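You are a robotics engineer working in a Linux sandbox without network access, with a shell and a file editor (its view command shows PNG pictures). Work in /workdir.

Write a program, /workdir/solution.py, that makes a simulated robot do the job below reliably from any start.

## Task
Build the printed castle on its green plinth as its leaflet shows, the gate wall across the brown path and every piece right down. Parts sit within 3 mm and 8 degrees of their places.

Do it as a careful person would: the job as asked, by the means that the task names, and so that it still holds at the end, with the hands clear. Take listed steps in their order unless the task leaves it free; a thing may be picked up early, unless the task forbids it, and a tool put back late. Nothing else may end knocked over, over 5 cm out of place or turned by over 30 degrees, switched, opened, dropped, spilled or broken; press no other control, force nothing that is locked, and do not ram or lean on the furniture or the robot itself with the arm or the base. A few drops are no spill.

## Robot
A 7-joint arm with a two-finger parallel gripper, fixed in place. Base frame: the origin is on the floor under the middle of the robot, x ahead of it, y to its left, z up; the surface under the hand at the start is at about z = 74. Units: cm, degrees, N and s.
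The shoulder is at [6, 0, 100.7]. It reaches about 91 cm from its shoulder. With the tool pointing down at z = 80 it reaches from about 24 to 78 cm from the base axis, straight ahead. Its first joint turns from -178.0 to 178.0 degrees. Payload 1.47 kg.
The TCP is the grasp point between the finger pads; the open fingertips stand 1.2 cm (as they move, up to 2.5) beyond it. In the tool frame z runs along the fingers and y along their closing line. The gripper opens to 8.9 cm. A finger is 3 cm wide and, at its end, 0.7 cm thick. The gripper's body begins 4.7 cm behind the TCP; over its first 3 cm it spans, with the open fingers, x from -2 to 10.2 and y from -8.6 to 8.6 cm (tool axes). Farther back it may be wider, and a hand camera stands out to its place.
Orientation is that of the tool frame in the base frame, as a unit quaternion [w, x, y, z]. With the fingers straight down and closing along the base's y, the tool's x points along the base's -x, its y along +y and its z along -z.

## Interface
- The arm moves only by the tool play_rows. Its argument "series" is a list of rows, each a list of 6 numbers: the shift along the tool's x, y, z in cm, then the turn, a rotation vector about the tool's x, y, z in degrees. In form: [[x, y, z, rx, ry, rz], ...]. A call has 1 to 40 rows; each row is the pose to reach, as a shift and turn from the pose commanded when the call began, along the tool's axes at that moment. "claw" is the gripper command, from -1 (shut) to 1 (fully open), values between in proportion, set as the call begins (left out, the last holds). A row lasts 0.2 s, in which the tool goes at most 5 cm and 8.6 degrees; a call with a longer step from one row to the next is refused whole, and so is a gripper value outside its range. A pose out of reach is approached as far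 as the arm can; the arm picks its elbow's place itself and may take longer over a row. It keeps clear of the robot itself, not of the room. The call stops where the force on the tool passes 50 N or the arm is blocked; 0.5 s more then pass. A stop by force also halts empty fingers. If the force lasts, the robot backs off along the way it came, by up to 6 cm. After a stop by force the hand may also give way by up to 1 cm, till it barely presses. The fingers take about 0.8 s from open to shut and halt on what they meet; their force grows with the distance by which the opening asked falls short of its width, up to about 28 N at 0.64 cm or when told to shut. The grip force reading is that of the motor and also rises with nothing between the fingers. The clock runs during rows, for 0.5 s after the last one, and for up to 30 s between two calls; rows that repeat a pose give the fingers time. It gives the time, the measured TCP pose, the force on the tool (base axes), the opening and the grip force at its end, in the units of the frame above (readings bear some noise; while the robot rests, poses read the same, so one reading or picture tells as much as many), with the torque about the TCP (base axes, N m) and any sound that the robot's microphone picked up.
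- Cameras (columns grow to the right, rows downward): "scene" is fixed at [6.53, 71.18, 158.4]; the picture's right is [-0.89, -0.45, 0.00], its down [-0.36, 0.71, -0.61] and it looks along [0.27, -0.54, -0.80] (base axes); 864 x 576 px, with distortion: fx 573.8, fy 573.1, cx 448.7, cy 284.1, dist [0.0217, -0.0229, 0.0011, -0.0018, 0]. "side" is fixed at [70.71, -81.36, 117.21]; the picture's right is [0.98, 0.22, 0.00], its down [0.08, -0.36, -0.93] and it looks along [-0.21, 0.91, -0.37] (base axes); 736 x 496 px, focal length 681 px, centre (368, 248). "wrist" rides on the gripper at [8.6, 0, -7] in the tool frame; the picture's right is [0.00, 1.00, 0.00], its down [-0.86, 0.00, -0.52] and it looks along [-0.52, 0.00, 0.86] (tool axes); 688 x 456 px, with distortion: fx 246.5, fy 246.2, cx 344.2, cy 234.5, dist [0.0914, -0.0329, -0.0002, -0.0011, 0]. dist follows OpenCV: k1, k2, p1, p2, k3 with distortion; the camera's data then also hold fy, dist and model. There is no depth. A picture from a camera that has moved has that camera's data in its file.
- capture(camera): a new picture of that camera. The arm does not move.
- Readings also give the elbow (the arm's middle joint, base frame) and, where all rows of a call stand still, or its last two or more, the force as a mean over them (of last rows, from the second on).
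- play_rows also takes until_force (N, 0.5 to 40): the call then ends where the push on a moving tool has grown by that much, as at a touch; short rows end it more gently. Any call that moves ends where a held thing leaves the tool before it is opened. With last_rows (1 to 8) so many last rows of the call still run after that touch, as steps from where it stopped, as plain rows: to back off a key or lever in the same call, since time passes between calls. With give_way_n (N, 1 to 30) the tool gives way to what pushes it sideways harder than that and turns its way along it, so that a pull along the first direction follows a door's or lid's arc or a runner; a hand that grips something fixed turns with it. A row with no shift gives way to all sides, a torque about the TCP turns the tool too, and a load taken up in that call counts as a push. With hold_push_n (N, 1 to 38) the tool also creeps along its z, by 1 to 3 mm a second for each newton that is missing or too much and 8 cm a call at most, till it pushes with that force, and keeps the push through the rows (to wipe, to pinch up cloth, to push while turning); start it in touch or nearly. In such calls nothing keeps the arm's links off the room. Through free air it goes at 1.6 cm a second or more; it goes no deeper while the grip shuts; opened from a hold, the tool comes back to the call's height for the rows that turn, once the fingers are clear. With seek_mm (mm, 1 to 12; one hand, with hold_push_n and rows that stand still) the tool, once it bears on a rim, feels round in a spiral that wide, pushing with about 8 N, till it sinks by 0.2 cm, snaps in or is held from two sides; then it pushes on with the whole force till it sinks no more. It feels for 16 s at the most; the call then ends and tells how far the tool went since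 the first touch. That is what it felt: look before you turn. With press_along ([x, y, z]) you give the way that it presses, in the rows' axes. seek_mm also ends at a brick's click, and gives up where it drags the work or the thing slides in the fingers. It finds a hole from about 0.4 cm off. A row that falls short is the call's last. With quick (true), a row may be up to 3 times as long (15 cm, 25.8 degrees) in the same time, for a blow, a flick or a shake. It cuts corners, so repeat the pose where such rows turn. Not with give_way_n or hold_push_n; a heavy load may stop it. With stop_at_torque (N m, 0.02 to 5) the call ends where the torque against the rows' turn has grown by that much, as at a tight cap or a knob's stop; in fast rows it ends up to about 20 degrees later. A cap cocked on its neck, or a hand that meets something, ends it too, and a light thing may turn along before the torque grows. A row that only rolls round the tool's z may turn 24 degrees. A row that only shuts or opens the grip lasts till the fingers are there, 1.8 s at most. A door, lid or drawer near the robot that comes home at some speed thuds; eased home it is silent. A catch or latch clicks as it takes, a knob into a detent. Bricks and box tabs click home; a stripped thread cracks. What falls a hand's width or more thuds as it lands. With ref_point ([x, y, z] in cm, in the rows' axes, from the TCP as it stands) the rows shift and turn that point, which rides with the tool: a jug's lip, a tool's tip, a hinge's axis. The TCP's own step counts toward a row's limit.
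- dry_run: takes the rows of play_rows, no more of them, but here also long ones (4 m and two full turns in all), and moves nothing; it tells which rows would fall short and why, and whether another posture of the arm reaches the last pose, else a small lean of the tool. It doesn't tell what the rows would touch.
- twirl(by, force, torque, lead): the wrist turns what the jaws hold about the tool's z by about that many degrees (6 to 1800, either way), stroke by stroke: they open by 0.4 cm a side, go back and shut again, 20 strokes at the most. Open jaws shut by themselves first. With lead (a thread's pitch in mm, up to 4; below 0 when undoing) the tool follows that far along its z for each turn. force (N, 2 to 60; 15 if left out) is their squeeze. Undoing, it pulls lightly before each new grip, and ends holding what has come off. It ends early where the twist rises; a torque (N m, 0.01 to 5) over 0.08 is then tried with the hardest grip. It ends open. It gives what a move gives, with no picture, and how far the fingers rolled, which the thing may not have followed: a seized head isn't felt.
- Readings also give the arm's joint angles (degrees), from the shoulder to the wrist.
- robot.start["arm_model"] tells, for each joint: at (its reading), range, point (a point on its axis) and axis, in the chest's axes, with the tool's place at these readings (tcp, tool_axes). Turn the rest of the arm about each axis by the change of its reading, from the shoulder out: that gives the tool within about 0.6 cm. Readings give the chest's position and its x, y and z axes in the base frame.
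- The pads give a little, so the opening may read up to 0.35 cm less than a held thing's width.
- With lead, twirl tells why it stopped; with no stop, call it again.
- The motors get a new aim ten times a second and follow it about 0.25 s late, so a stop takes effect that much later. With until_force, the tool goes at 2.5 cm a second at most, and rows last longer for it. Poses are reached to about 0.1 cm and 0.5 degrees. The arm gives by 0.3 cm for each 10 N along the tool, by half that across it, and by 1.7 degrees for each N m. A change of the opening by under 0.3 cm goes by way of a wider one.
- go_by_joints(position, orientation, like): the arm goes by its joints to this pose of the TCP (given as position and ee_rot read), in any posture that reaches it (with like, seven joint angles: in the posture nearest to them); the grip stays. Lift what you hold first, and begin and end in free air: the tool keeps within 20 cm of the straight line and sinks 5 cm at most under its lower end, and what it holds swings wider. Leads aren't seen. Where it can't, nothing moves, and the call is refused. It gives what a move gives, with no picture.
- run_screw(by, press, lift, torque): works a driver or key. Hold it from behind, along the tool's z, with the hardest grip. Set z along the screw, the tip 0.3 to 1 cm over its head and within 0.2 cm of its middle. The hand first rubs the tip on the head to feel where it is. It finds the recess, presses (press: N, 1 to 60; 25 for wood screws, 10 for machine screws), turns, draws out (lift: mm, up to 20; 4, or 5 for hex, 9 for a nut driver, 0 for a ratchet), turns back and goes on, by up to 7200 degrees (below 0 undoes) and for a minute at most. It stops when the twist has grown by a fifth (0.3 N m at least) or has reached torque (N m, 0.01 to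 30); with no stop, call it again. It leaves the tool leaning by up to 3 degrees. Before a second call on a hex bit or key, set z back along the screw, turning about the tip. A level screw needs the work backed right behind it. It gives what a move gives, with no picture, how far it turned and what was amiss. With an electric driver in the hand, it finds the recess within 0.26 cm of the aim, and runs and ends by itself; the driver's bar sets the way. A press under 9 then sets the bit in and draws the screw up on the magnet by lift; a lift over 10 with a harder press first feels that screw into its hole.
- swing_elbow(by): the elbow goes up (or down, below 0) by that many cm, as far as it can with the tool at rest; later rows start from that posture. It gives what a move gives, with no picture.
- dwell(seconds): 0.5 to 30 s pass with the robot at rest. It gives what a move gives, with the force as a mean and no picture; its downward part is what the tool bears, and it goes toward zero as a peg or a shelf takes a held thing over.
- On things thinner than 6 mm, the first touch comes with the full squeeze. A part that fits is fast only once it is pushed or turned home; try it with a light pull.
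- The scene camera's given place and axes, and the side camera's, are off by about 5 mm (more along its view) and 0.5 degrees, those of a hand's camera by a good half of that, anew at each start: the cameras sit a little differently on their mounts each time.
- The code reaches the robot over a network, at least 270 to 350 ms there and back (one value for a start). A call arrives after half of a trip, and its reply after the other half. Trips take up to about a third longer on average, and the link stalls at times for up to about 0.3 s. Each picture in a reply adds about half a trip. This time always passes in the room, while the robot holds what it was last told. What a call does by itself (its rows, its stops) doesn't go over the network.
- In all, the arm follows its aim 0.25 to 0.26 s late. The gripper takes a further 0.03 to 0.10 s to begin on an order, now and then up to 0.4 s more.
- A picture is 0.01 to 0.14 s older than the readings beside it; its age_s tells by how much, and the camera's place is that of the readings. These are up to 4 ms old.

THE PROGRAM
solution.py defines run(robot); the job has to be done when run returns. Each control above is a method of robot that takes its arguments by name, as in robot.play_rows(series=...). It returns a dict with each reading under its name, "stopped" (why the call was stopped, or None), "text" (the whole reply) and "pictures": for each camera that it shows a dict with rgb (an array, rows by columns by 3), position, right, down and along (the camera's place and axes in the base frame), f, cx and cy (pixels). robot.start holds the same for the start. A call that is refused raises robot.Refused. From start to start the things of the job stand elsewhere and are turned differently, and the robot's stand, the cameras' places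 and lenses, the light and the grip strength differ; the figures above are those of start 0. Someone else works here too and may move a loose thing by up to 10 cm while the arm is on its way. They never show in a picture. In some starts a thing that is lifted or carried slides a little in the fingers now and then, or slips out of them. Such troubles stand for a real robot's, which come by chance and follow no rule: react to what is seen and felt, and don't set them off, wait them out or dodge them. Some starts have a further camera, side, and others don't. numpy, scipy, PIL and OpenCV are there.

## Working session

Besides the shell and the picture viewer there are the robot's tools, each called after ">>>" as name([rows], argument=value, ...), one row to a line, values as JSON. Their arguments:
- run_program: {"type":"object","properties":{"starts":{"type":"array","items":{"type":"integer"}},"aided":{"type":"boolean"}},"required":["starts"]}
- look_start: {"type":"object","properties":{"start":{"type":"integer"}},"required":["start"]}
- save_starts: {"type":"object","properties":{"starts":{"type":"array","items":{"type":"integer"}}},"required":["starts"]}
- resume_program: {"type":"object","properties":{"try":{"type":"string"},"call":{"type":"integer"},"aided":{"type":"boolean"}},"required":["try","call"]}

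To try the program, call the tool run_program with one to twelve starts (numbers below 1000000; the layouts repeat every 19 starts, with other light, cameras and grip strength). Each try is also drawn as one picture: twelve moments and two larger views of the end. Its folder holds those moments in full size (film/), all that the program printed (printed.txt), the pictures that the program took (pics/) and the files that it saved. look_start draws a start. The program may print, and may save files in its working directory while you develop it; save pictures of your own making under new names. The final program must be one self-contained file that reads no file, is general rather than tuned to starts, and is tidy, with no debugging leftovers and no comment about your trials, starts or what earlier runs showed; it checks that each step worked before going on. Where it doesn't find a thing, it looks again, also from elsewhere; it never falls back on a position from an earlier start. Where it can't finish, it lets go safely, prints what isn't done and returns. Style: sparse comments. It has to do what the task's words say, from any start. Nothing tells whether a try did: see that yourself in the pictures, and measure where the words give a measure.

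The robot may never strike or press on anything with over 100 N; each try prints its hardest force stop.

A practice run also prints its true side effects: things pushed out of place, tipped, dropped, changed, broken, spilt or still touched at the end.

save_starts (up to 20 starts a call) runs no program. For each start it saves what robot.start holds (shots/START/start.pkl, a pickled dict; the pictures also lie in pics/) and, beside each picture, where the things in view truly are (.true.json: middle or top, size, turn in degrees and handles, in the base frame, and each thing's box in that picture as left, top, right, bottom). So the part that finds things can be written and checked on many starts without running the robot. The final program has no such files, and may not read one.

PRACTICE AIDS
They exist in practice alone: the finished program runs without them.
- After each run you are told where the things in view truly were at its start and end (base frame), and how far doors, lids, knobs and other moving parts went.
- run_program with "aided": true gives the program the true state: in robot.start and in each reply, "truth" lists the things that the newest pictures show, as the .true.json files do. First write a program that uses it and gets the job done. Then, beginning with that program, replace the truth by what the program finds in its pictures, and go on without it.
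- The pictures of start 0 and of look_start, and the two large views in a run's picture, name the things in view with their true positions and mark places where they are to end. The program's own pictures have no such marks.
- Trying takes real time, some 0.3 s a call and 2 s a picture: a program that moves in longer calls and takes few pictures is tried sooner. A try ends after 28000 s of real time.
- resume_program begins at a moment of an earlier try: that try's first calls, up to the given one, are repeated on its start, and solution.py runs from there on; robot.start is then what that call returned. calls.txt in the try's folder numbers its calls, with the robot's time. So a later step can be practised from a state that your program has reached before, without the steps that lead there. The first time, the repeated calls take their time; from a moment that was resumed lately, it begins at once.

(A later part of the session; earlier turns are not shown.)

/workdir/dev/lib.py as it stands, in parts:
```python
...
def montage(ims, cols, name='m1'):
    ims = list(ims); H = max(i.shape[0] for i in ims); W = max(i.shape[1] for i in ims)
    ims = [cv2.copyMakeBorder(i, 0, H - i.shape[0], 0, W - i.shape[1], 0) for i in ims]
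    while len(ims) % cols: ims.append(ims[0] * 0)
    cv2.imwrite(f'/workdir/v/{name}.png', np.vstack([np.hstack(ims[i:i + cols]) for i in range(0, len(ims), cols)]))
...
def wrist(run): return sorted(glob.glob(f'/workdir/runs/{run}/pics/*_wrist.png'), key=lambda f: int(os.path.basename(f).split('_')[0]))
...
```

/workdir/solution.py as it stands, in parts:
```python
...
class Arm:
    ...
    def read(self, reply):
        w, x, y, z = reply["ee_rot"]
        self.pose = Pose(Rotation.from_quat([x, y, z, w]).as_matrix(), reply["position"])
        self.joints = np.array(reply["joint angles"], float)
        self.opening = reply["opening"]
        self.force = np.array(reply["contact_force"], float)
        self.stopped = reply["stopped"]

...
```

>>> run_program(starts=[500,501,502,503,504,505,506,507,508,509,510,511])

```text
start 500: the program ran to its end; ended at 852 s after 445 calls; force stops 0; side effects: none; picture: runs/040_start500/film.png
truly, at the start (base frame, cm): castle plinth middle [55.5, 11.0, 75.3], turned -90.0 degrees; round tower middle [74.0, 38.0, 77.9], turned -73.0 degrees; tower battlement middle [64.8, 36.7, 75.2], turned -98.0 degrees; pointed turret middle [68.4, 26.8, 77.0], turned 72.0 degrees; round tower middle [38.0, 15.2, 77.9], turned -141.0 degrees; tower battlement middle [45.4, 52.4, 75.2], turned 79.0 degrees; pointed turret middle [70.6, 47.4, 77.0], turned 75.0 degrees; round tower middle [39.8, 39.3, 77.9], turned -61.0 degrees; tower battlement middle [53.8, 38.4, 75.2], turned 161.0 degrees; pointed turret middle [38.4, 22.7, 77.0], turned -37.0 degrees; round tower middle [56.0, 27.9, 77.9], turned -163.0 degrees; tower battlement middle [70.5, 8.4, 75.2], turned -91.0 degrees; pointed turret middle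 [54.7, 47.0, 77.0], turned 129.0 degrees; plain wall middle [38.8, -0.3, 76.6], turned -107.0 degrees; plain wall middle [54.0, -16.2, 76.6], turned -47.0 degrees; plain wall middle [61.5, -12.6, 76.6], turned -83.0 degrees
truly, at the end (base frame, cm): castle plinth middle [55.5, 11.0, 75.3], turned -90.0 degrees; round tower middle [48.0, 3.5, 79.5], turned -90.0 degrees; tower battlement middle [48.1, 18.5, 83.8], turned -135.0 degrees; pointed turret middle [63.1, 18.5, 87.1], turned 90.0 degrees; round tower middle [63.0, 18.5, 79.5], turned -180.0 degrees; tower battlement middle [48.1, 3.6, 83.8], turned 45.0 degrees; pointed turret middle [48.1, 3.6, 87.1], turned 90.0 degrees; round tower middle [48.0, 18.5, 79.5], turned -90.0 degrees; tower battlement middle [63.1, 18.5, 83.8], turned 135.0 degrees; pointed turret middle [63.1, 3.6, 87.1], turned -90.0 degrees; round tower middle [63.0, 3.5, 79.5], turned 180.0 degrees; tower battlement middle [63.1, 3.5, 83.8], turned -90.0 degrees; pointed turret middle [48.1, 18.5, 87.1], turned 90.0 degrees; plain wall middle [63.1, 11.1, 78.2], turned -90.0 degrees; plain wall middle [55.6, 18.5, 78.2], turned 0.0 degrees; plain wall middle [55.6, 3.6, 78.2], turned 0.0 degrees
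The castle stands.

start 501: the program ran to its end; ended at 903 s after 466 calls; force stops 0; side effects: none; picture: runs/040_start501/film.png
truly, at the start (base frame, cm): castle plinth middle [56.2, 29.3, 75.3], turned -45.0 degrees; round tower middle [37.3, 53.9, 77.9], turned 33.0 degrees; tower battlement middle [29.6, 37.4, 75.2], turned 53.0 degrees; pointed turret middle [34.6, 43.7, 77.0], turned -2.0 degrees; round tower middle [17.9, 50.2, 77.9], turned -171.0 degrees; tower battlement middle [28.4, 66.6, 75.2], turned -95.0 degrees; pointed turret middle [38.8, 24.1, 77.0], turned 112.0 degrees; round tower middle [48.9, 49.0, 77.9], turned 28.0 degrees; tower battlement middle [41.8, 38.3, 75.2], turned -92.0 degrees; pointed turret middle [26.3, 54.1, 77.0], turned 8.0 degrees; round tower middle [39.9, 75.0, 77.9], turned 42.0 degrees; tower battlement middle [54.9, 62.5, 75.2], turned -152.0 degrees; pointed turret middle [41.6, 59.9, 77.0], turned 2.0 degrees; plain wall middle [64.9, 10.4, 76.6], turned -40.0 degrees; plain wall middle [69.4, 11.4, 76.6], turned -41.0 degrees; plain wall middle [77.8, 25.6, 76.6], turned 174.0 degrees
truly, at the end (base frame, cm): castle plinth middle [56.2, 29.3, 75.3], turned -45.0 degrees; round tower middle [56.3, 40.0, 79.5], turned 45.0 degrees; tower battlement middle [56.3, 40.0, 83.8], turned 45.0 degrees; pointed turret middle [66.9, 29.4, 87.1], turned -45.0 degrees; round tower middle [45.6, 29.4, 79.5], turned -135.0 degrees; tower battlement middle [45.7, 29.4, 83.8], turned -134.0 degrees; pointed turret middle [56.3, 40.0, 87.1], turned 45.0 degrees; round tower middle [66.8, 29.4, 79.5], turned 45.0 degrees; tower battlement middle [66.9, 29.4, 83.8], turned 180.0 degrees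; pointed turret middle [56.3, 18.8, 87.1], turned -45.0 degrees; round tower middle [56.2, 18.8, 79.5], turned 45.0 degrees; tower battlement middle [56.2, 18.8, 83.8], turned 180.0 degrees; pointed turret middle [45.7, 29.4, 87.1], turned -46.0 degrees; plain wall middle [51.0, 34.7, 78.2], turned 45.0 degrees; plain wall middle [61.6, 24.1, 78.2], turned 45.0 degrees; plain wall middle [61.6, 34.7, 78.2], turned 135.0 degrees
Setback: the tower wasn't where it had been.
The castle stands.

start 502: the program ran to its end; ended at 845 s after 429 calls; force stops 0; side effects: none; picture: runs/040_start502/film.png
truly, at the start (base frame, cm): castle plinth middle [41.1, 34.5, 75.3], turned -39.0 degrees; round tower middle [16.5, 38.2, 77.9], turned 118.0 degrees; tower battlement middle [11.8, 44.3, 75.2], turned -45.0 degrees; pointed turret middle [1.5, 47.3, 77.0], turned 161.0 degrees; round tower middle [34.4, 71.8, 77.9], turned -103.0 degrees; tower battlement middle [9.2, 52.4, 75.2], turned 150.0 degrees; pointed turret middle [6.6, 62.3, 77.0], turned -69.0 degrees; round tower middle [17.9, 68.8, 77.9], turned -124.0 degrees; tower battlement middle [24.2, 43.6, 75.2], turned -32.0 degrees; pointed turret middle [29.4, 23.4, 77.0], turned -86.0 degrees; round tower middle [31.6, 50.4, 77.9], turned 69.0 degrees; tower battlement middle [26.8, 56.1, 75.2], turned -51.0 degrees; pointed turret middle [17.6, 59.5, 77.0], turned -158.0 degrees; plain wall middle [56.9, 20.9, 76.6], turned -37.0 degrees; plain wall middle [61.2, 5.6, 76.6], turned -121.0 degrees; plain wall middle [61.4, 25.4, 76.6], turned 155.0 degrees
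truly, at the end (base frame, cm): castle plinth middle [41.1, 34.5, 75.3], turned -39.0 degrees; round tower middle [40.0, 45.1, 79.5], turned 141.0 degrees; tower battlement middle [30.6, 33.4, 83.8], turned -84.0 degrees; pointed turret middle [30.6, 33.5, 87.1], turned 140.0 degrees; round tower middle [42.2, 24.0, 79.5], turned -129.0 degrees; tower battlement middle [42.2, 24.0, 83.8], turned 96.0 degrees; pointed turret middle [42.3, 24.1, 87.1], turned -129.0 degrees; round tower middle [30.6, 33.4, 79.5], turned -39.0 degrees; tower battlement middle [51.7, 35.7, 83.8], turned -84.0 degrees; pointed turret middle [51.7, 35.7, 87.1], turned -129.0 degrees; round tower middle [51.7, 35.6, 79.5], turned 51.0 degrees; tower battlement middle [40.1, 45.1, 83.8], turned -84.0 degrees; pointed turret middle [40.1, 45.1, 87.1], turned 141.0 degrees; plain wall middle [45.9, 40.3, 78.2], turned -39.0 degrees; plain wall middle [46.9, 29.9, 78.2], turned -129.0 degrees; plain wall middle [35.3, 39.3, 78.2], turned -129.0 degrees
The castle stands.

start 503: the program ran to its end; ended at 914 s after 458 calls; force stops 0; side effects: none; picture: runs/040_start503/film.png
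truly, at the start (base frame, cm): castle plinth middle [49.1, 29.3, 75.3], turned -45.0 degrees; round tower middle [25.4, 31.4, 77.9], turned 86.0 degrees; tower battlement middle [4.8, 51.9, 75.2], turned 99.0 degrees; pointed turret middle [32.0, 25.8, 77.0], turned -168.0 degrees; round tower middle [40.5, 55.1, 77.9], turned -103.0 degrees; tower battlement middle [28.0, 62.4, 75.2], turned -145.0 degrees; pointed turret middle [48.0, 65.0, 77.0], turned -85.0 degrees; round tower middle [15.4, 42.1, 77.9], turned -2.0 degrees; tower battlement middle [35.5, 48.3, 75.2], turned -38.0 degrees; pointed turret middle [19.0, 49.8, 77.0], turned -56.0 degrees; round tower middle [60.0, 44.3, 77.9], turned 176.0 degrees; tower battlement middle [27.6, 42.2, 75.2], turned 58.0 degrees; pointed turret middle [35.3, 37.8, 77.0], turned -66.0 degrees; plain wall middle [57.4, 0.7, 76.6], turned -111.0 degrees; plain wall middle [61.0, 13.0, 76.6], turned -69.0 degrees; plain wall middle [71.5, 22.2, 76.6], turned -100.0 degrees
truly, at the end (base frame, cm): castle plinth middle [49.1, 29.3, 75.3], turned -45.0 degrees; round tower middle [49.2, 40.0, 79.5], turned 135.0 degrees; tower battlement middle [49.2, 18.8, 83.8], turned 45.0 degrees; pointed turret middle [49.3, 40.0, 87.1], turned 44.0 degrees; round tower middle [38.6, 29.4, 79.5], turned -45.0 degrees; tower battlement middle [38.6, 29.4, 83.8], turned 180.0 degrees; pointed turret middle [49.2, 18.8, 87.1], turned -135.0 degrees; round tower middle [49.2, 18.8, 79.5], turned 45.0 degrees; tower battlement middle [59.8, 29.4, 83.8], turned -90.0 degrees; pointed turret middle [38.7, 29.4, 87.1], turned -45.0 degrees; round tower middle [59.8, 29.3, 79.5], turned -135.0 degrees; tower battlement middle [49.2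, 40.0, 83.8], turned 0.0 degrees; pointed turret middle [59.8, 29.4, 87.1], turned -135.0 degrees; plain wall middle [54.6, 24.1, 78.2], turned -135.0 degrees; plain wall middle [54.6, 34.6, 78.2], turned -45.0 degrees; plain wall middle [44.0, 34.7, 78.2], turned -135.0 degrees
The turret has slipped out of the fingers.
The castle stands.

start 504: the program ran to its end; ended at 1258 s after 632 calls; force stops 0; side effects: none; picture: runs/040_start504/film.png
truly, at the start (base frame, cm): castle plinth middle [49.1, 29.3, 75.3], turned -45.0 degrees; round tower middle [35.5, 21.1, 77.9], turned 178.0 degrees; tower battlement middle [35.2, 56.1, 75.2], turned 20.0 degrees; pointed turret middle [48.7, 55.7, 77.0], turned -79.0 degrees; round tower middle [21.2, 36.7, 77.9], turned -94.0 degrees; tower battlement middle [28.9, 32.2, 75.2], turned 179.0 degrees; pointed turret middle [15.2, 41.3, 77.0], turned 166.0 degrees; round tower middle [64.2, 39.5, 77.9], turned -64.0 degrees; tower battlement middle [26.1, 62.2, 75.2], turned -47.0 degrees; pointed turret middle [55.3, 48.3, 77.0], turned -139.0 degrees; round tower middle [29.2, 46.7, 77.9], turned 4.0 degrees; tower battlement middle [46.3, 70.2, 75.2], turned -55.0 degrees; pointed turret middle [22.4, 56.0, 77.0], turned 122.0 degrees; plain wall middle [60.2, 10.5, 76.6], turned -34.0 degrees; plain wall middle [65.9, 15.1, 76.6], turned -20.0 degrees; plain wall middle [71.2, 20.2, 76.6], turned -55.0 degrees
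truly, at the end (base frame, cm): castle plinth middle [49.1, 29.3, 75.3], turned -45.0 degrees; round tower middle [59.8, 29.4, 79.5], turned -135.0 degrees; tower battlement middle [49.3, 40.0, 83.8], turned 0.0 degrees; pointed turret middle [49.3, 40.0, 87.1], turned 45.0 degrees; round tower middle [49.2, 18.8, 79.5], turned -45.0 degrees; tower battlement middle [59.8, 29.4, 83.8], turned -180.0 degrees; pointed turret middle [38.6, 29.4, 87.1], turned 135.0 degrees; round tower middle [49.2, 40.0, 79.5], turned -45.0 degrees; tower battlement middle [38.6, 29.4, 83.8], turned -93.0 degrees; pointed turret middle [59.8, 29.4, 87.1], turned -135.0 degrees; round tower middle [38.6, 29.4, 79.5], turned 45.0 degrees; tower battlement middle [49.2, 18.8, 83.8], turned -90.0 degrees; pointed turret middle [49.2, 18.8, 87.1], turned 45.0 degrees; plain wall middle [54.5, 34.6, 78.2], turned -45.0 degrees; plain wall middle [44.0, 34.7, 78.2], turned 45.0 degrees; plain wall middle [54.5, 24.2, 78.2], turned 45.0 degrees
The keep has slipped out of the fingers.
The turret has slipped out of the fingers.
The roof has slipped out of the fingers.
The castle stands.

start 505: the program ran to its end; ended at 840 s after 444 calls; force stops 0; side effects: none; picture: runs/040_start505/film.png
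truly, at the start (base frame, cm): castle plinth middle [50.2, 30.8, 75.3], turned -41.0 degrees; round tower middle [28.7, 32.4, 77.9], turned -164.0 degrees; tower battlement middle [46.3, 11.6, 75.2], turned 125.0 degrees; pointed turret middle [21.0, 44.6, 77.0], turned -27.0 degrees; round tower middle [33.9, 23.1, 77.9], turned -152.0 degrees; tower battlement middle [45.3, 54.5, 75.2], turned 39.0 degrees; pointed turret middle [34.7, 53.3, 77.0], turned -54.0 degrees; round tower middle [10.9, 40.8, 77.9], turned -49.0 degrees; tower battlement middle [25.4, 67.5, 75.2], turned -173.0 degrees; pointed turret middle [6.0, 48.7, 77.0], turned 93.0 degrees; round tower middle [31.6, 41.7, 77.9], turned -64.0 degrees; tower battlement middle [22.3, 36.5, 75.2], turned -135.0 degrees; pointed turret middle [27.5, 47.5, 77.0], turned 122.0 degrees; plain wall middle [57.5, 11.2, 76.6], turned -38.0 degrees; plain wall middle [66.6, 13.4, 76.6], turned -71.0 degrees; plain wall middle [69.6, 25.0, 76.6], turned -1.0 degrees
truly, at the end (base frame, cm): castle plinth middle [50.2, 30.8, 75.3], turned -41.0 degrees; round tower middle [49.5, 41.4, 79.5], turned -131.0 degrees; tower battlement middle [60.8, 31.5, 83.7], turned 139.0 degrees; pointed turret middle [39.7, 30.1, 87.1], turned -42.0 degrees; round tower middle [60.8, 31.5, 79.5], turned -131.0 degrees; tower battlement middle [49.6, 41.4, 83.8], turned 49.0 degrees; pointed turret middle [60.8, 31.5, 87.1], turned -41.0 degrees; round tower middle [50.9, 20.2, 79.5], turned -41.0 degrees; tower battlement middle [51.0, 20.2, 83.8], turned 139.0 degrees; pointed turret middle [51.0, 20.2, 87.1], turned 49.0 degrees; round tower middle [39.7, 30.1, 79.5], turned -41.0 degrees; tower battlement middle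 [39.7, 30.1, 83.8], turned -177.0 degrees; pointed turret middle [49.6, 41.4, 87.1], turned 139.0 degrees; plain wall middle [44.7, 35.8, 78.2], turned 49.0 degrees; plain wall middle [55.9, 25.8, 78.2], turned 49.0 degrees; plain wall middle [55.2, 36.4, 78.2], turned -41.0 degrees
The castle stands.

start 506: the program ran to its end; ended at 1089 s after 532 calls; force stops 0; side effects: none; picture: runs/040_start506/film.png
truly, at the start (base frame, cm): castle plinth middle [56.0, 22.8, 75.3], turned -45.0 degrees; round tower middle [36.3, 48.2, 77.9], turned 0.0 degrees; tower battlement middle [46.3, 8.3, 75.2], turned -128.0 degrees; pointed turret middle [21.6, 51.4, 77.0], turned -108.0 degrees; round tower middle [49.5, 57.6, 77.9], turned 72.0 degrees; tower battlement middle [33.4, 35.5, 75.2], turned -94.0 degrees; pointed turret middle [20.2, 40.9, 77.0], turned -19.0 degrees; round tower middle [40.9, 15.9, 77.9], turned 175.0 degrees; tower battlement middle [29.5, 43.5, 75.2], turned 42.0 degrees; pointed turret middle [37.4, 25.5, 77.0], turned 108.0 degrees; round tower middle [44.4, 38.3, 77.9], turned 62.0 degrees; tower battlement middle [39.4, 61.9, 75.2], turned -180.0 degrees; pointed turret middle [69.4, 33.5, 77.0], turned 58.0 degrees; plain wall middle [65.9, -2.0, 76.6], turned -21.0 degrees; plain wall middle [70.8, 8.0, 76.6], turned -59.0 degrees; plain wall middle [78.1, 15.2, 76.6], turned -42.0 degrees
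truly, at the end (base frame, cm): castle plinth middle [56.0, 22.8, 75.3], turned -45.0 degrees; round tower middle [45.5, 22.8, 79.5], turned 45.0 degrees; tower battlement middle [66.7, 22.8, 83.8], turned 180.0 degrees; pointed turret middle [56.1, 12.3, 87.1], turned -137.0 degrees; round tower middle [56.1, 12.2, 79.5], turned 45.0 degrees; tower battlement middle [56.2, 33.4, 83.8], turned -135.0 degrees; pointed turret middle [56.2, 33.4, 87.1], turned -46.0 degrees; round tower middle [56.2, 33.4, 79.5], turned -45.0 degrees; tower battlement middle [45.5, 22.9, 83.8], turned -1.0 degrees; pointed turret middle [66.7, 22.8, 87.1], turned 45.0 degrees; round tower middle [66.7, 22.8, 79.5], turned 45.0 degrees; tower battlement middle [56.1, 12.2, 83.8], turned 135.0 degrees; pointed turret middle [45.6, 22.9, 87.1], turned 44.0 degrees; plain wall middle [50.9, 28.2, 78.2], turned 45.0 degrees; plain wall middle [61.4, 28.1, 78.2], turned -45.0 degrees; plain wall middle [61.4, 17.5, 78.2], turned 45.0 degrees
The tower has slipped out of the fingers.
Setback: the turret wasn't where it had been.
The castle stands.

start 507: the program ran to its end; ended at 919 s after 470 calls; force stops 0; side effects: none; picture: runs/040_start507/film.png
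truly, at the start (base frame, cm): castle plinth middle [40.3, 35.3, 75.3], turned -42.0 degrees; round tower middle [32.8, 12.4, 77.9], turned -144.0 degrees; tower battlement middle [23.6, 27.9, 75.2], turned 18.0 degrees; pointed turret middle [10.0, 66.0, 77.0], turned 178.0 degrees; round tower middle [27.6, 46.9, 77.9], turned -112.0 degrees; tower battlement middle [36.5, 57.3, 75.2], turned -87.0 degrees; pointed turret middle [19.6, 36.3, 77.0], turned 67.0 degrees; round tower middle [31.3, 70.1, 77.9], turned -57.0 degrees; tower battlement middle [17.4, 55.3, 75.2], turned -66.0 degrees; pointed turret middle [9.6, 40.9, 77.0], turned -40.0 degrees; round tower middle [24.4, 72.7, 77.9], turned -124.0 degrees; tower battlement middle [4.8, 46.2, 75.2], turned -110.0 degrees; pointed turret middle [27.9, 62.5, 77.0], turned -49.0 degrees; plain wall middle [45.9, 13.8, 76.6], turned -45.0 degrees; plain wall middle [53.5, 22.7, 76.6], turned 73.0 degrees; plain wall middle [64.6, 23.2, 76.6], turned 63.0 degrees
truly, at the end (base frame, cm): castle plinth middle [40.3, 35.3, 75.3], turned -42.0 degrees; round tower middle [39.7, 45.9, 79.5], turned -132.0 degrees; tower battlement middle [50.9, 36.0, 83.8], turned 48.0 degrees; pointed turret middle [41.0, 24.8, 87.1], turned 48.0 degrees; round tower middle [50.9, 35.9, 79.5], turned -42.0 degrees; tower battlement middle [39.7, 46.0, 83.8], turned -131.0 degrees; pointed turret middle [50.9, 36.0, 87.1], turned 49.0 degrees; round tower middle [29.7, 34.7, 79.5], turned -132.0 degrees; tower battlement middle [29.7, 34.8, 83.8], turned -86.0 degrees; pointed turret middle [29.7, 34.8, 87.1], turned -42.0 degrees; round tower middle [40.9, 24.8, 79.5], turned -132.0 degrees; tower battlement middle [40.9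, 24.8, 83.8], turned -176.0 degrees; pointed turret middle [39.7, 46.0, 87.1], turned -42.0 degrees; plain wall middle [34.7, 40.4, 78.2], turned 48.0 degrees; plain wall middle [45.3, 40.9, 78.2], turned -42.0 degrees; plain wall middle [45.9, 30.4, 78.2], turned 48.0 degrees
The wall has slipped out of the fingers.
The castle stands.

start 508: the program ran to its end; ended at 816 s after 424 calls; force stops 0; side effects: none; picture: runs/040_start508/film.png
truly, at the start (base frame, cm): castle plinth middle [42.8, 28.5, 75.3], turned 135.0 degrees; round tower middle [23.8, 33.3, 77.9], turned 24.0 degrees; tower battlement middle [14.7, 46.3, 75.2], turned -144.0 degrees; pointed turret middle [26.7, 46.4, 77.0], turned 33.0 degrees; round tower middle [35.1, 43.4, 77.9], turned 7.0 degrees; tower battlement middle [13.8, 64.2, 75.2], turned -75.0 degrees; pointed turret middle [25.7, 68.2, 77.0], turned 86.0 degrees; round tower middle [45.9, 47.7, 77.9], turned 166.0 degrees; tower battlement middle [32.0, 54.8, 75.2], turned -61.0 degrees; pointed turret middle [20.8, 56.1, 77.0], turned -91.0 degrees; round tower middle [44.9, 56.7, 77.9], turned -42.0 degrees; tower battlement middle [37.6, 62.2, 75.2], turned 43.0 degrees; pointed turret middle [63.1, 38.3, 77.0], turned -119.0 degrees; plain wall middle [55.7, 8.8, 76.6], turned -34.0 degrees; plain wall middle [59.2, 17.9, 76.6], turned -171.0 degrees; plain wall middle [75.8, 19.8, 76.6], turned 32.0 degrees
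truly, at the end (base frame, cm): castle plinth middle [42.8, 28.5, 75.3], turned 135.0 degrees; round tower middle [53.4, 28.6, 79.5], turned 46.0 degrees; tower battlement middle [42.9, 17.9, 83.8], turned 180.0 degrees; pointed turret middle [42.9, 18.0, 87.1], turned -46.0 degrees; round tower middle [32.2, 28.5, 79.5], turned 45.0 degrees; tower battlement middle [42.8, 39.1, 83.8], turned -135.0 degrees; pointed turret middle [42.8, 39.1, 87.1], turned 44.0 degrees; round tower middle [42.9, 17.9, 79.5], turned -135.0 degrees; tower battlement middle [32.2, 28.5, 83.8], turned -90.0 degrees; pointed turret middle [53.5, 28.6, 87.1], turned -135.0 degrees; round tower middle [42.8, 39.1, 79.5], turned 45.0 degrees; tower battlement middle [53.5, 28.6, 83.8], turned 0.0 degrees; pointed turret middle [32.3, 28.5, 87.1], turned -45.0 degrees; plain wall middle [48.1, 23.3, 78.2], turned 45.0 degrees; plain wall middle [37.6, 23.2, 78.2], turned 135.0 degrees; plain wall middle [37.6, 33.8, 78.2], turned 45.0 degrees
The castle stands.

start 509: the program ran to its end; ended at 834 s after 431 calls; force stops 0; side effects: none; picture: runs/040_start509/film.png
truly, at the start (base frame, cm): castle plinth middle [54.9, 22.9, 75.3], turned -46.0 degrees; round tower middle [30.8, 21.3, 77.9], turned -90.0 degrees; tower battlement middle [22.5, 40.2, 75.2], turned 68.0 degrees; pointed turret middle [38.1, 52.6, 77.0], turned -109.0 degrees; round tower middle [44.4, 33.7, 77.9], turned 130.0 degrees; tower battlement middle [50.8, 41.5, 75.2], turned -21.0 degrees; pointed turret middle [33.6, 33.9, 77.0], turned 86.0 degrees; round tower middle [22.1, 28.9, 77.9], turned 119.0 degrees; tower battlement middle [53.0, 57.2, 75.2], turned -98.0 degrees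; pointed turret middle [17.8, 51.2, 77.0], turned -29.0 degrees; round tower middle [38.4, 13.6, 77.9], turned -98.0 degrees; tower battlement middle [43.9, 47.5, 75.2], turned -22.0 degrees; pointed turret middle [41.4, 58.9, 77.0], turned 27.0 degrees; plain wall middle [62.5, -0.8, 76.6], turned -46.0 degrees; plain wall middle [73.0, 11.3, 76.6], turned 142.0 degrees; plain wall middle [65.8, 4.2, 76.6], turned 155.0 degrees
truly, at the end (base frame, cm): castle plinth middle [54.9, 22.9, 75.3], turned -46.0 degrees; round tower middle [44.3, 23.0, 79.5], turned -46.0 degrees; tower battlement middle [44.4, 23.0, 83.8], turned 45.0 degrees; pointed turret middle [55.1, 33.5, 87.1], turned -137.0 degrees; round tower middle [65.5, 22.8, 79.5], turned 134.0 degrees; tower battlement middle [65.5, 22.8, 83.8], turned -90.0 degrees; pointed turret middle [65.6, 22.8, 87.1], turned 45.0 degrees; round tower middle [54.8, 12.3, 79.5], turned 134.0 degrees; tower battlement middle [54.8, 12.3, 83.8], turned -91.0 degrees; pointed turret middle [54.9, 12.3, 87.1], turned -136.0 degrees; round tower middle [55.1, 33.5, 79.5], turned -46.0 degrees; tower battlement middle [55.1, 33.5, 83.8], turned -91.0 degrees; pointed turret middle [44.4, 23.1, 87.1], turned -46.0 degrees; plain wall middle [60.2, 17.6, 78.2], turned 44.0 degrees; plain wall middle [60.3, 28.0, 78.2], turned 134.0 degrees; plain wall middle [49.7, 28.3, 78.2], turned -136.0 degrees
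The castle stands.

start 510: the program ran to its end; ended at 836 s after 424 calls; force stops 0; side effects: none; picture: runs/040_start510/film.png
truly, at the start (base frame, cm): castle plinth middle [52.5, 16.9, 75.3], turned -50.0 degrees; round tower middle [39.0, 7.1, 77.9], turned -5.0 degrees; tower battlement middle [30.5, 20.8, 75.2], turned -62.0 degrees; pointed turret middle [21.4, 48.0, 77.0], turned 41.0 degrees; round tower middle [47.5, 56.4, 77.9], turned 133.0 degrees; tower battlement middle [13.1, 32.4, 75.2], turned -52.0 degrees; pointed turret middle [39.5, 60.2, 77.0], turned -91.0 degrees; round tower middle [32.8, 31.8, 77.9], turned 20.0 degrees; tower battlement middle [33.6, 46.4, 75.2], turned 161.0 degrees; pointed turret middle [41.5, 50.6, 77.0], turned 66.0 degrees; round tower middle [62.9, 30.8, 77.9], turned 111.0 degrees; tower battlement middle [47.3, 43.3, 75.2], turned 84.0 degrees; pointed turret middle [23.1, 39.5, 77.0], turned 54.0 degrees; plain wall middle [59.9, -6.4, 76.6], turned -48.0 degrees; plain wall middle [66.3, -2.9, 76.6], turned -35.0 degrees; plain wall middle [70.0, 4.5, 76.6], turned 114.0 degrees
truly, at the end (base frame, cm): castle plinth middle [52.5, 16.9, 75.3], turned -50.0 degrees; round tower middle [63.1, 16.0, 79.5], turned 40.0 degrees; tower battlement middle [63.2, 16.0, 83.8], turned -94.0 degrees; pointed turret middle [42.0, 17.7, 87.1], turned -50.0 degrees; round tower middle [51.7, 6.3, 79.5], turned 130.0 degrees; tower battlement middle [51.7, 6.3, 83.8], turned -139.0 degrees; pointed turret middle [51.7, 6.3, 87.1], turned 132.0 degrees; round tower middle [42.0, 17.7, 79.5], turned 41.0 degrees; tower battlement middle [42.0, 17.7, 83.8], turned 131.0 degrees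; pointed turret middle [63.2, 16.0, 87.1], turned 41.0 degrees; round tower middle [53.4, 27.4, 79.5], turned 130.0 degrees; tower battlement middle [53.4, 27.5, 83.8], turned 41.0 degrees; pointed turret middle [53.5, 27.5, 87.1], turned 40.0 degrees; plain wall middle [57.5, 11.2, 78.2], turned 41.0 degrees; plain wall middle [47.8, 22.6, 78.2], turned 41.0 degrees; plain wall middle [58.3, 21.7, 78.2], turned 130.0 degrees
The castle stands.

start 511: the program ran to its end; ended at 855 s after 439 calls; force stops 0; side effects: none; picture: runs/040_start511/film.png
truly, at the start (base frame, cm): castle plinth middle [56.2, 15.2, 75.3], turned -45.0 degrees; round tower middle [37.8, 21.3, 77.9], turned 173.0 degrees; tower battlement middle [17.0, 32.8, 75.2], turned -47.0 degrees; pointed turret middle [33.9, 28.8, 77.0], turned 11.0 degrees; round tower middle [39.2, 40.5, 77.9], turned 74.0 degrees; tower battlement middle [20.4, 42.3, 75.2], turned -179.0 degrees; pointed turret middle [22.9, 26.3, 77.0], turned -44.0 degrees; round tower middle [32.6, 14.2, 77.9], turned -80.0 degrees; tower battlement middle [27.9, 33.9, 75.2], turned -134.0 degrees; pointed turret middle [49.0, 54.9, 77.0], turned -109.0 degrees; round tower middle [72.5, 22.4, 77.9], turned 43.0 degrees; tower battlement middle [48.7, 33.4, 75.2], turned -165.0 degrees; pointed turret middle [34.4, 56.1, 77.0], turned 179.0 degrees; plain wall middle [66.3, -10.6, 76.6], turned -163.0 degrees; plain wall middle [72.8, 2.3, 76.6], turned -34.0 degrees; plain wall middle [78.6, 14.3, 76.6], turned -29.0 degrees
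truly, at the end (base frame, cm): castle plinth middle [56.2, 15.2, 75.3], turned -45.0 degrees; round tower middle [56.2, 25.8, 79.5], turned -135.0 degrees; tower battlement middle [45.7, 15.2, 83.8], turned -135.0 degrees; pointed turret middle [66.9, 15.3, 87.1], turned -45.0 degrees; round tower middle [56.2, 4.6, 79.5], turned 135.0 degrees; tower battlement middle [56.3, 4.7, 83.8], turned 136.0 degrees; pointed turret middle [56.3, 25.8, 87.1], turned -45.0 degrees; round tower middle [45.6, 15.2, 79.5], turned -44.0 degrees; tower battlement middle [56.3, 25.9, 83.8], turned 135.0 degrees; pointed turret middle [45.7, 15.2, 87.1], turned -135.0 degrees; round tower middle [66.8, 15.2, 79.5], turned -45.0 degrees; tower battlement middle [66.9, 15.3, 83.8], turned -135.0 degrees; pointed turret middle [56.3, 4.7, 87.1], turned 134.0 degrees; plain wall middle [51.0, 20.6, 78.2], turned -135.0 degrees; plain wall middle [61.6, 20.6, 78.2], turned -45.0 degrees; plain wall middle [61.6, 10.0, 78.2], turned 45.0 degrees
The castle stands.
```

```bash
cd /workdir; md5sum solution.py; ls runs | tail -15; ls runs/040_start500 runs/040_start500/film; ls runs/040_start500/pics | tail -5; cat dev/lib.py | head -80
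```

```text
b9689264bf01819c17900ed71714d9fe  solution.py
038_start451
038_start452
039_start452
040_start500
040_start501
040_start502
040_start503
040_start504
040_start505
040_start506
040_start507
040_start508
040_start509
040_start510
040_start511
runs/040_start500:
calls.txt
film
film.png
pics
printed.txt
solution.py

runs/040_start500/film:
00_0s.png
01_34s.png
02_55s.png
03_112s.png
04_144s.png
05_207s.png
06_264s.png
07_375s.png
08_467s.png
09_653s.png
10_763s.png
11_852s.png
484_wrist.png
489_wrist.json
489_wrist.png
493_wrist.json
493_wrist.png
import glob, pickle, json, time, sys, os
for _f in sorted(glob.glob('/workdir/dev/src/[a-y]_*.py')): exec(compile(open(_f).read(), _f, 'exec'))
def trace(*a): pass
np.set_printoptions(suppress=True, linewidth=200, precision=2)
TK = {'castle plinth': PLINTH, 'round tower': TOWER, 'tower battlement': BATTLEMENT, 'pointed turret': TURRET, 'plain wall': WALL}
def truth(start):
    out = {}
    for f in glob.glob(f'/workdir/shots/{start % 19}/pics/*.true.json'):
        for t in json.load(open(f))['things']:
            if t['name'] in TK: out[tuple(t['centre'])] = Part(TK[t['name']], flat(*t['centre'][:2], 74, t['yaw']))
    return list(out.values())
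def overlay(v, parts, sc=2):
    im = cv2.resize(np.clip(v.rgb[..., ::-1], 0, 255).astype(np.uint8), None, fx=sc, fy=sc, interpolation=cv2.INTER_CUBIC)
    for p in parts:
        if p.kind.name == 'hand':
            m = cv2.resize(v.cover([p]).astype(np.uint8), None, fx=sc, fy=sc, interpolation=0)
            cv2.drawContours(im, cv2.findContours(m, cv2.RETR_LIST, 1)[0], -1, (0, 255, 255), 1)
            continue
        W, _ = edge_points(p, v, [v.hand] + [q for q in parts if q is not p and q.kind.name != 'hand'])
        for q in v.project(W): cv2.circle(im, tuple(np.round(((q + .5) * sc - .5) * 16).astype(int).tolist()), 10, (255, 0, 255), -1, cv2.LINE_AA, 4)
    return im
KN = {k.name: k for k in (PLINTH, TOWER, WALL, KEEP, BATTLEMENT, TURRET, STOREY, ROOF, FLAG, LEAFLET)}
def load6(s):
    R, t, P = pickle.load(open('/workdir/dev/cal.pkl', 'rb'))[s]
    L = pickle.load(open(f'/workdir/runs/006_start{s}/log.pkl', 'rb'))
    return [View(l['pic'], 8.87, Pose(R, t)) for l in L], [Part(KN[n], Pose(R, t)) for n, R, t in P]
PAL = dict(timber=(200, 0, 200), wood=(40, 60, 80), grey=(140, 140, 140), white=(255, 255, 255), cream=(255, 200, 255), blue=(255, 60, 0), red=(0, 0, 255), yellow=(0, 255, 255), green=(0, 170, 0), brown=(0, 120, 255))
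def classes(v): return sum(m[..., None] / 255 * np.array(PAL[k]) for k, m in v.colours.items()).astype(np.uint8)
def montage(ims, cols, name='m1'):
    ims = list(ims); H = max(i.shape[0] for i in ims); W = max(i.shape[1] for i in ims)
    ims = [cv2.copyMakeBorder(i, 0, H - i.shape[0], 0, W - i.shape[1], 0) for i in ims]
    while len(ims) % cols: ims.append(ims[0] * 0)
    cv2.imwrite(f'/workdir/v/{name}.png', np.vstack([np.hstack(ims[i:i + cols]) for i in range(0, len(ims), cols)]))
def pic(f):
    d = json.load(open(f[:-4] + '.json')); d['rgb'] = cv2.imread(f)[..., ::-1]; return d
def load7(s, mount=None):
    return [View(pic(f), 8.87, mount or Pose()) for f in sorted(glob.glob(f'/workdir/runs/007_start{s}/pics/*_wrist.png'))[1:]]
AREA = np.array([[-15., -70], [105, 95]])
COUNTS = {TOWER: 4, WALL: 4, KEEP: 1, BATTLEMENT: 4, TURRET: 4, STOREY: 1, ROOF: 1, FLAG: 1}
def found7(s):
    R, t, P = pickle.load(open(f'/workdir/dev/found{s}.pkl', 'rb'))
    return load7(s, Pose(R, t)), [Part(KN[n], Pose(R_, t_)) for n, R_, t_ in P]
def crop(v, im, point, r=50, sc=1):
    u, w = (v.project(np.reshape(point, (1, 3)))[0] * sc).astype(int); r = int(r * sc)
    return cv2.copyMakeBorder(im, r, r, r, r, 0)[w:w + 2 * r, u:u + 2 * r]

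_t = open('/workdir/dev/trace.py').read(); exec(_t[_t.index('_STATE = None'):]); _pickle = pickle
class FakeRobot:
    def __init__(self, s): self.start = pickle.load(open(f'/workdir/shots/{s % 19}/start.pkl', 'rb'))
def state(run, t=None):
    global _STATE
    f = sorted(glob.glob(f'/workdir/runs/{run}/state_*.pkl'))[-1] if t is None else f'/workdir/runs/{run}/state_{t:04d}.pkl'
    _STATE = pickle.load(open(f, 'rb'))
    r = FakeRobot(int(run.split('start')[1])); r.start.update(_STATE['start'])
    b = Builder(r); restore(b); return b
def wrist(run): return sorted(glob.glob(f'/workdir/runs/{run}/pics/*_wrist.png'), key=lambda f: int(os.path.basename(f).split('_')[0]))
def loud():
    global trace
    _t = open('/workdir/dev/trace.py').read(); ns = dict(globals()); exec(_t[:_t.index('_LOG')], ns)
    def trace(*a): print('   ', *[ns['_fmt'](x) for x in a])
def show(views, parts, point, r=60, sc=2, name='m1', cols=None):
    montage([crop(v, overlay(v, parts, sc), point, r, sc) for v in views if v.sees(point) or v.inside(v.project(np.reshape(point,(1,3))))[0]], cols or min(len(views), 5), name)

def looks(run, t):
    """Number of pictures taken before the dump at time t (None: the end)."""
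    n = 0
    for l in open(f'/workdir/runs/{run}/trace.txt'):
        n += ' look ' in l
        if t is not None and f'dump {t:04d}' in l: break
    return n
def times(run): return [int(f[-8:-4]) for f in sorted(glob.glob(f'/workdir/runs/{run}/state_*.pkl'))]
def step_views(run, t, b):
    T = times(run) + [None]
    return [View(pic(f), 8.87, b.mount) for f in wrist(run)[1 + looks(run, t):1 + looks(run, T[T.index(t) + 1])]]
def with_bench(run, b):
    if not len(b.bench):
        t = times(run)[0]; b0 = state(run, t)
        b.bench = ground([View(pic(f), 8.87, b.mount) for f in wrist(run)[1:looks(run, t) + 1]], BENCH, b0.things)[0]
    return b
```

View /workdir/runs/040_start500/film.png

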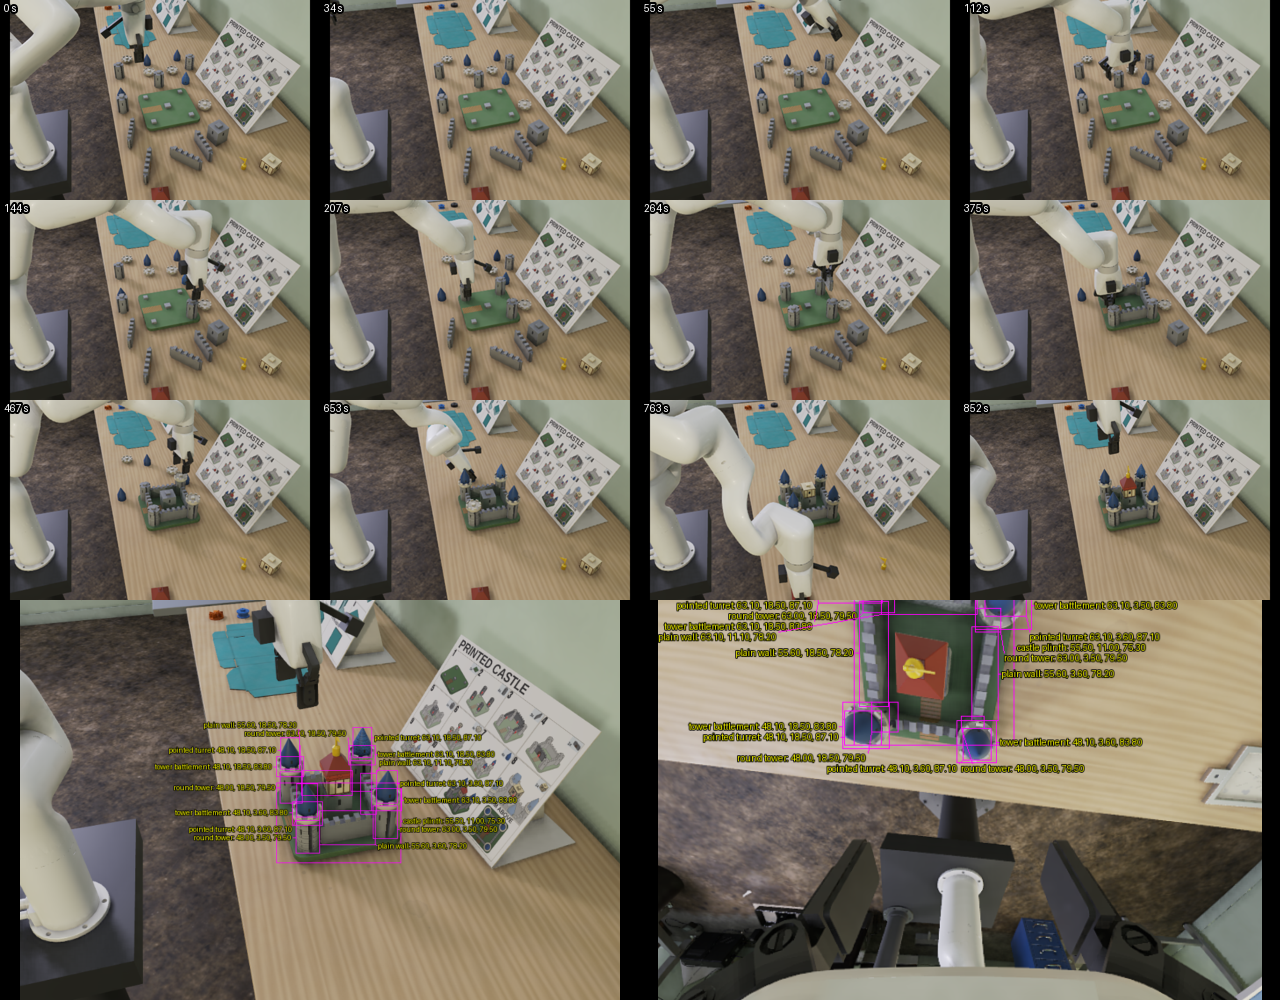

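```bash
cd /workdir; for s in 500 501 502 503 504 505 506 507 508 509 510 511; do echo "== $s"; cat runs/040_start$s/printed.txt; tail -3 runs/040_start$s/calls.txt; done; python3 -c "
import cv2
print(cv2.imread('runs/040_start500/film.png').shape, cv2.imread('runs/040_start500/film/11_852s.png').shape)"; ls start0/pics
```

```text
== 500
The castle stands.
443 845.2 s capture
444 848.0 s play_rows
445 852.3 s play_rows
== 501
Setback: the tower wasn't where it had been.
The castle stands.
464 896.2 s capture
465 899.0 s play_rows
466 903.2 s play_rows
== 502
The castle stands.
427 837.4 s capture
428 840.2 s play_rows
429 844.5 s play_rows
== 503
The turret has slipped out of the fingers.
The castle stands.
456 906.4 s capture
457 909.1 s play_rows
458 913.4 s play_rows
== 504
The keep has slipped out of the fingers.
The turret has slipped out of the fingers.
The roof has slipped out of the fingers.
The castle stands.
630 1250.8 s capture
631 1253.5 s play_rows
632 1257.8 s play_rows
== 505
The castle stands.
442 833.1 s capture
443 835.9 s play_rows
444 840.1 s play_rows
== 506
The tower has slipped out of the fingers.
Setback: the turret wasn't where it had been.
The castle stands.
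530 1082.1 s capture
531 1084.8 s play_rows
532 1089.0 s play_rows
== 507
The wall has slipped out of the fingers.
The castle stands.
468 911.4 s capture
469 914.1 s play_rows
470 918.4 s play_rows
== 508
The castle stands.
422 808.8 s capture
423 811.5 s play_rows
424 815.7 s play_rows
== 509
The castle stands.
429 826.4 s capture
430 829.2 s play_rows
431 833.5 s play_rows
== 510
The castle stands.
422 828.4 s capture
423 831.2 s play_rows
424 835.4 s play_rows
== 511
The castle stands.
437 847.9 s capture
438 850.6 s play_rows
439 855.0 s play_rows
(1000, 1280, 3) (400, 640, 3)
000_scene.json
000_scene.png
000_side.json
000_side.png
000_wrist.json
000_wrist.png
```

```bash
cd /workdir; cat > /tmp/m.py <<'E'
import sys
exec(open('/workdir/dev/lib.py').read())
run, a, b, name = sys.argv[1], int(sys.argv[2]), int(sys.argv[3]), sys.argv[4]
ims=[]
for s in range(a,b+1):
    fs = wrist(f'{run}_start{s}')[-3:]
    for f in fs:
        im = cv2.imread(f)[0:340, 150:540]
        cv2.putText(im, f'{s} {os.path.basename(f)[:3]}', (4,16), 0, .55, (0,255,255), 2)
        ims.append(im)
montage(ims, 3, name)
E
python3 /tmp/m.py 040 500 503 m1; python3 /tmp/m.py 040 504 507 m2; python3 /tmp/m.py 040 508 511 m3; grep -n "def inspect" -A45 solution.py | head -90
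```

```text
(no output)
```

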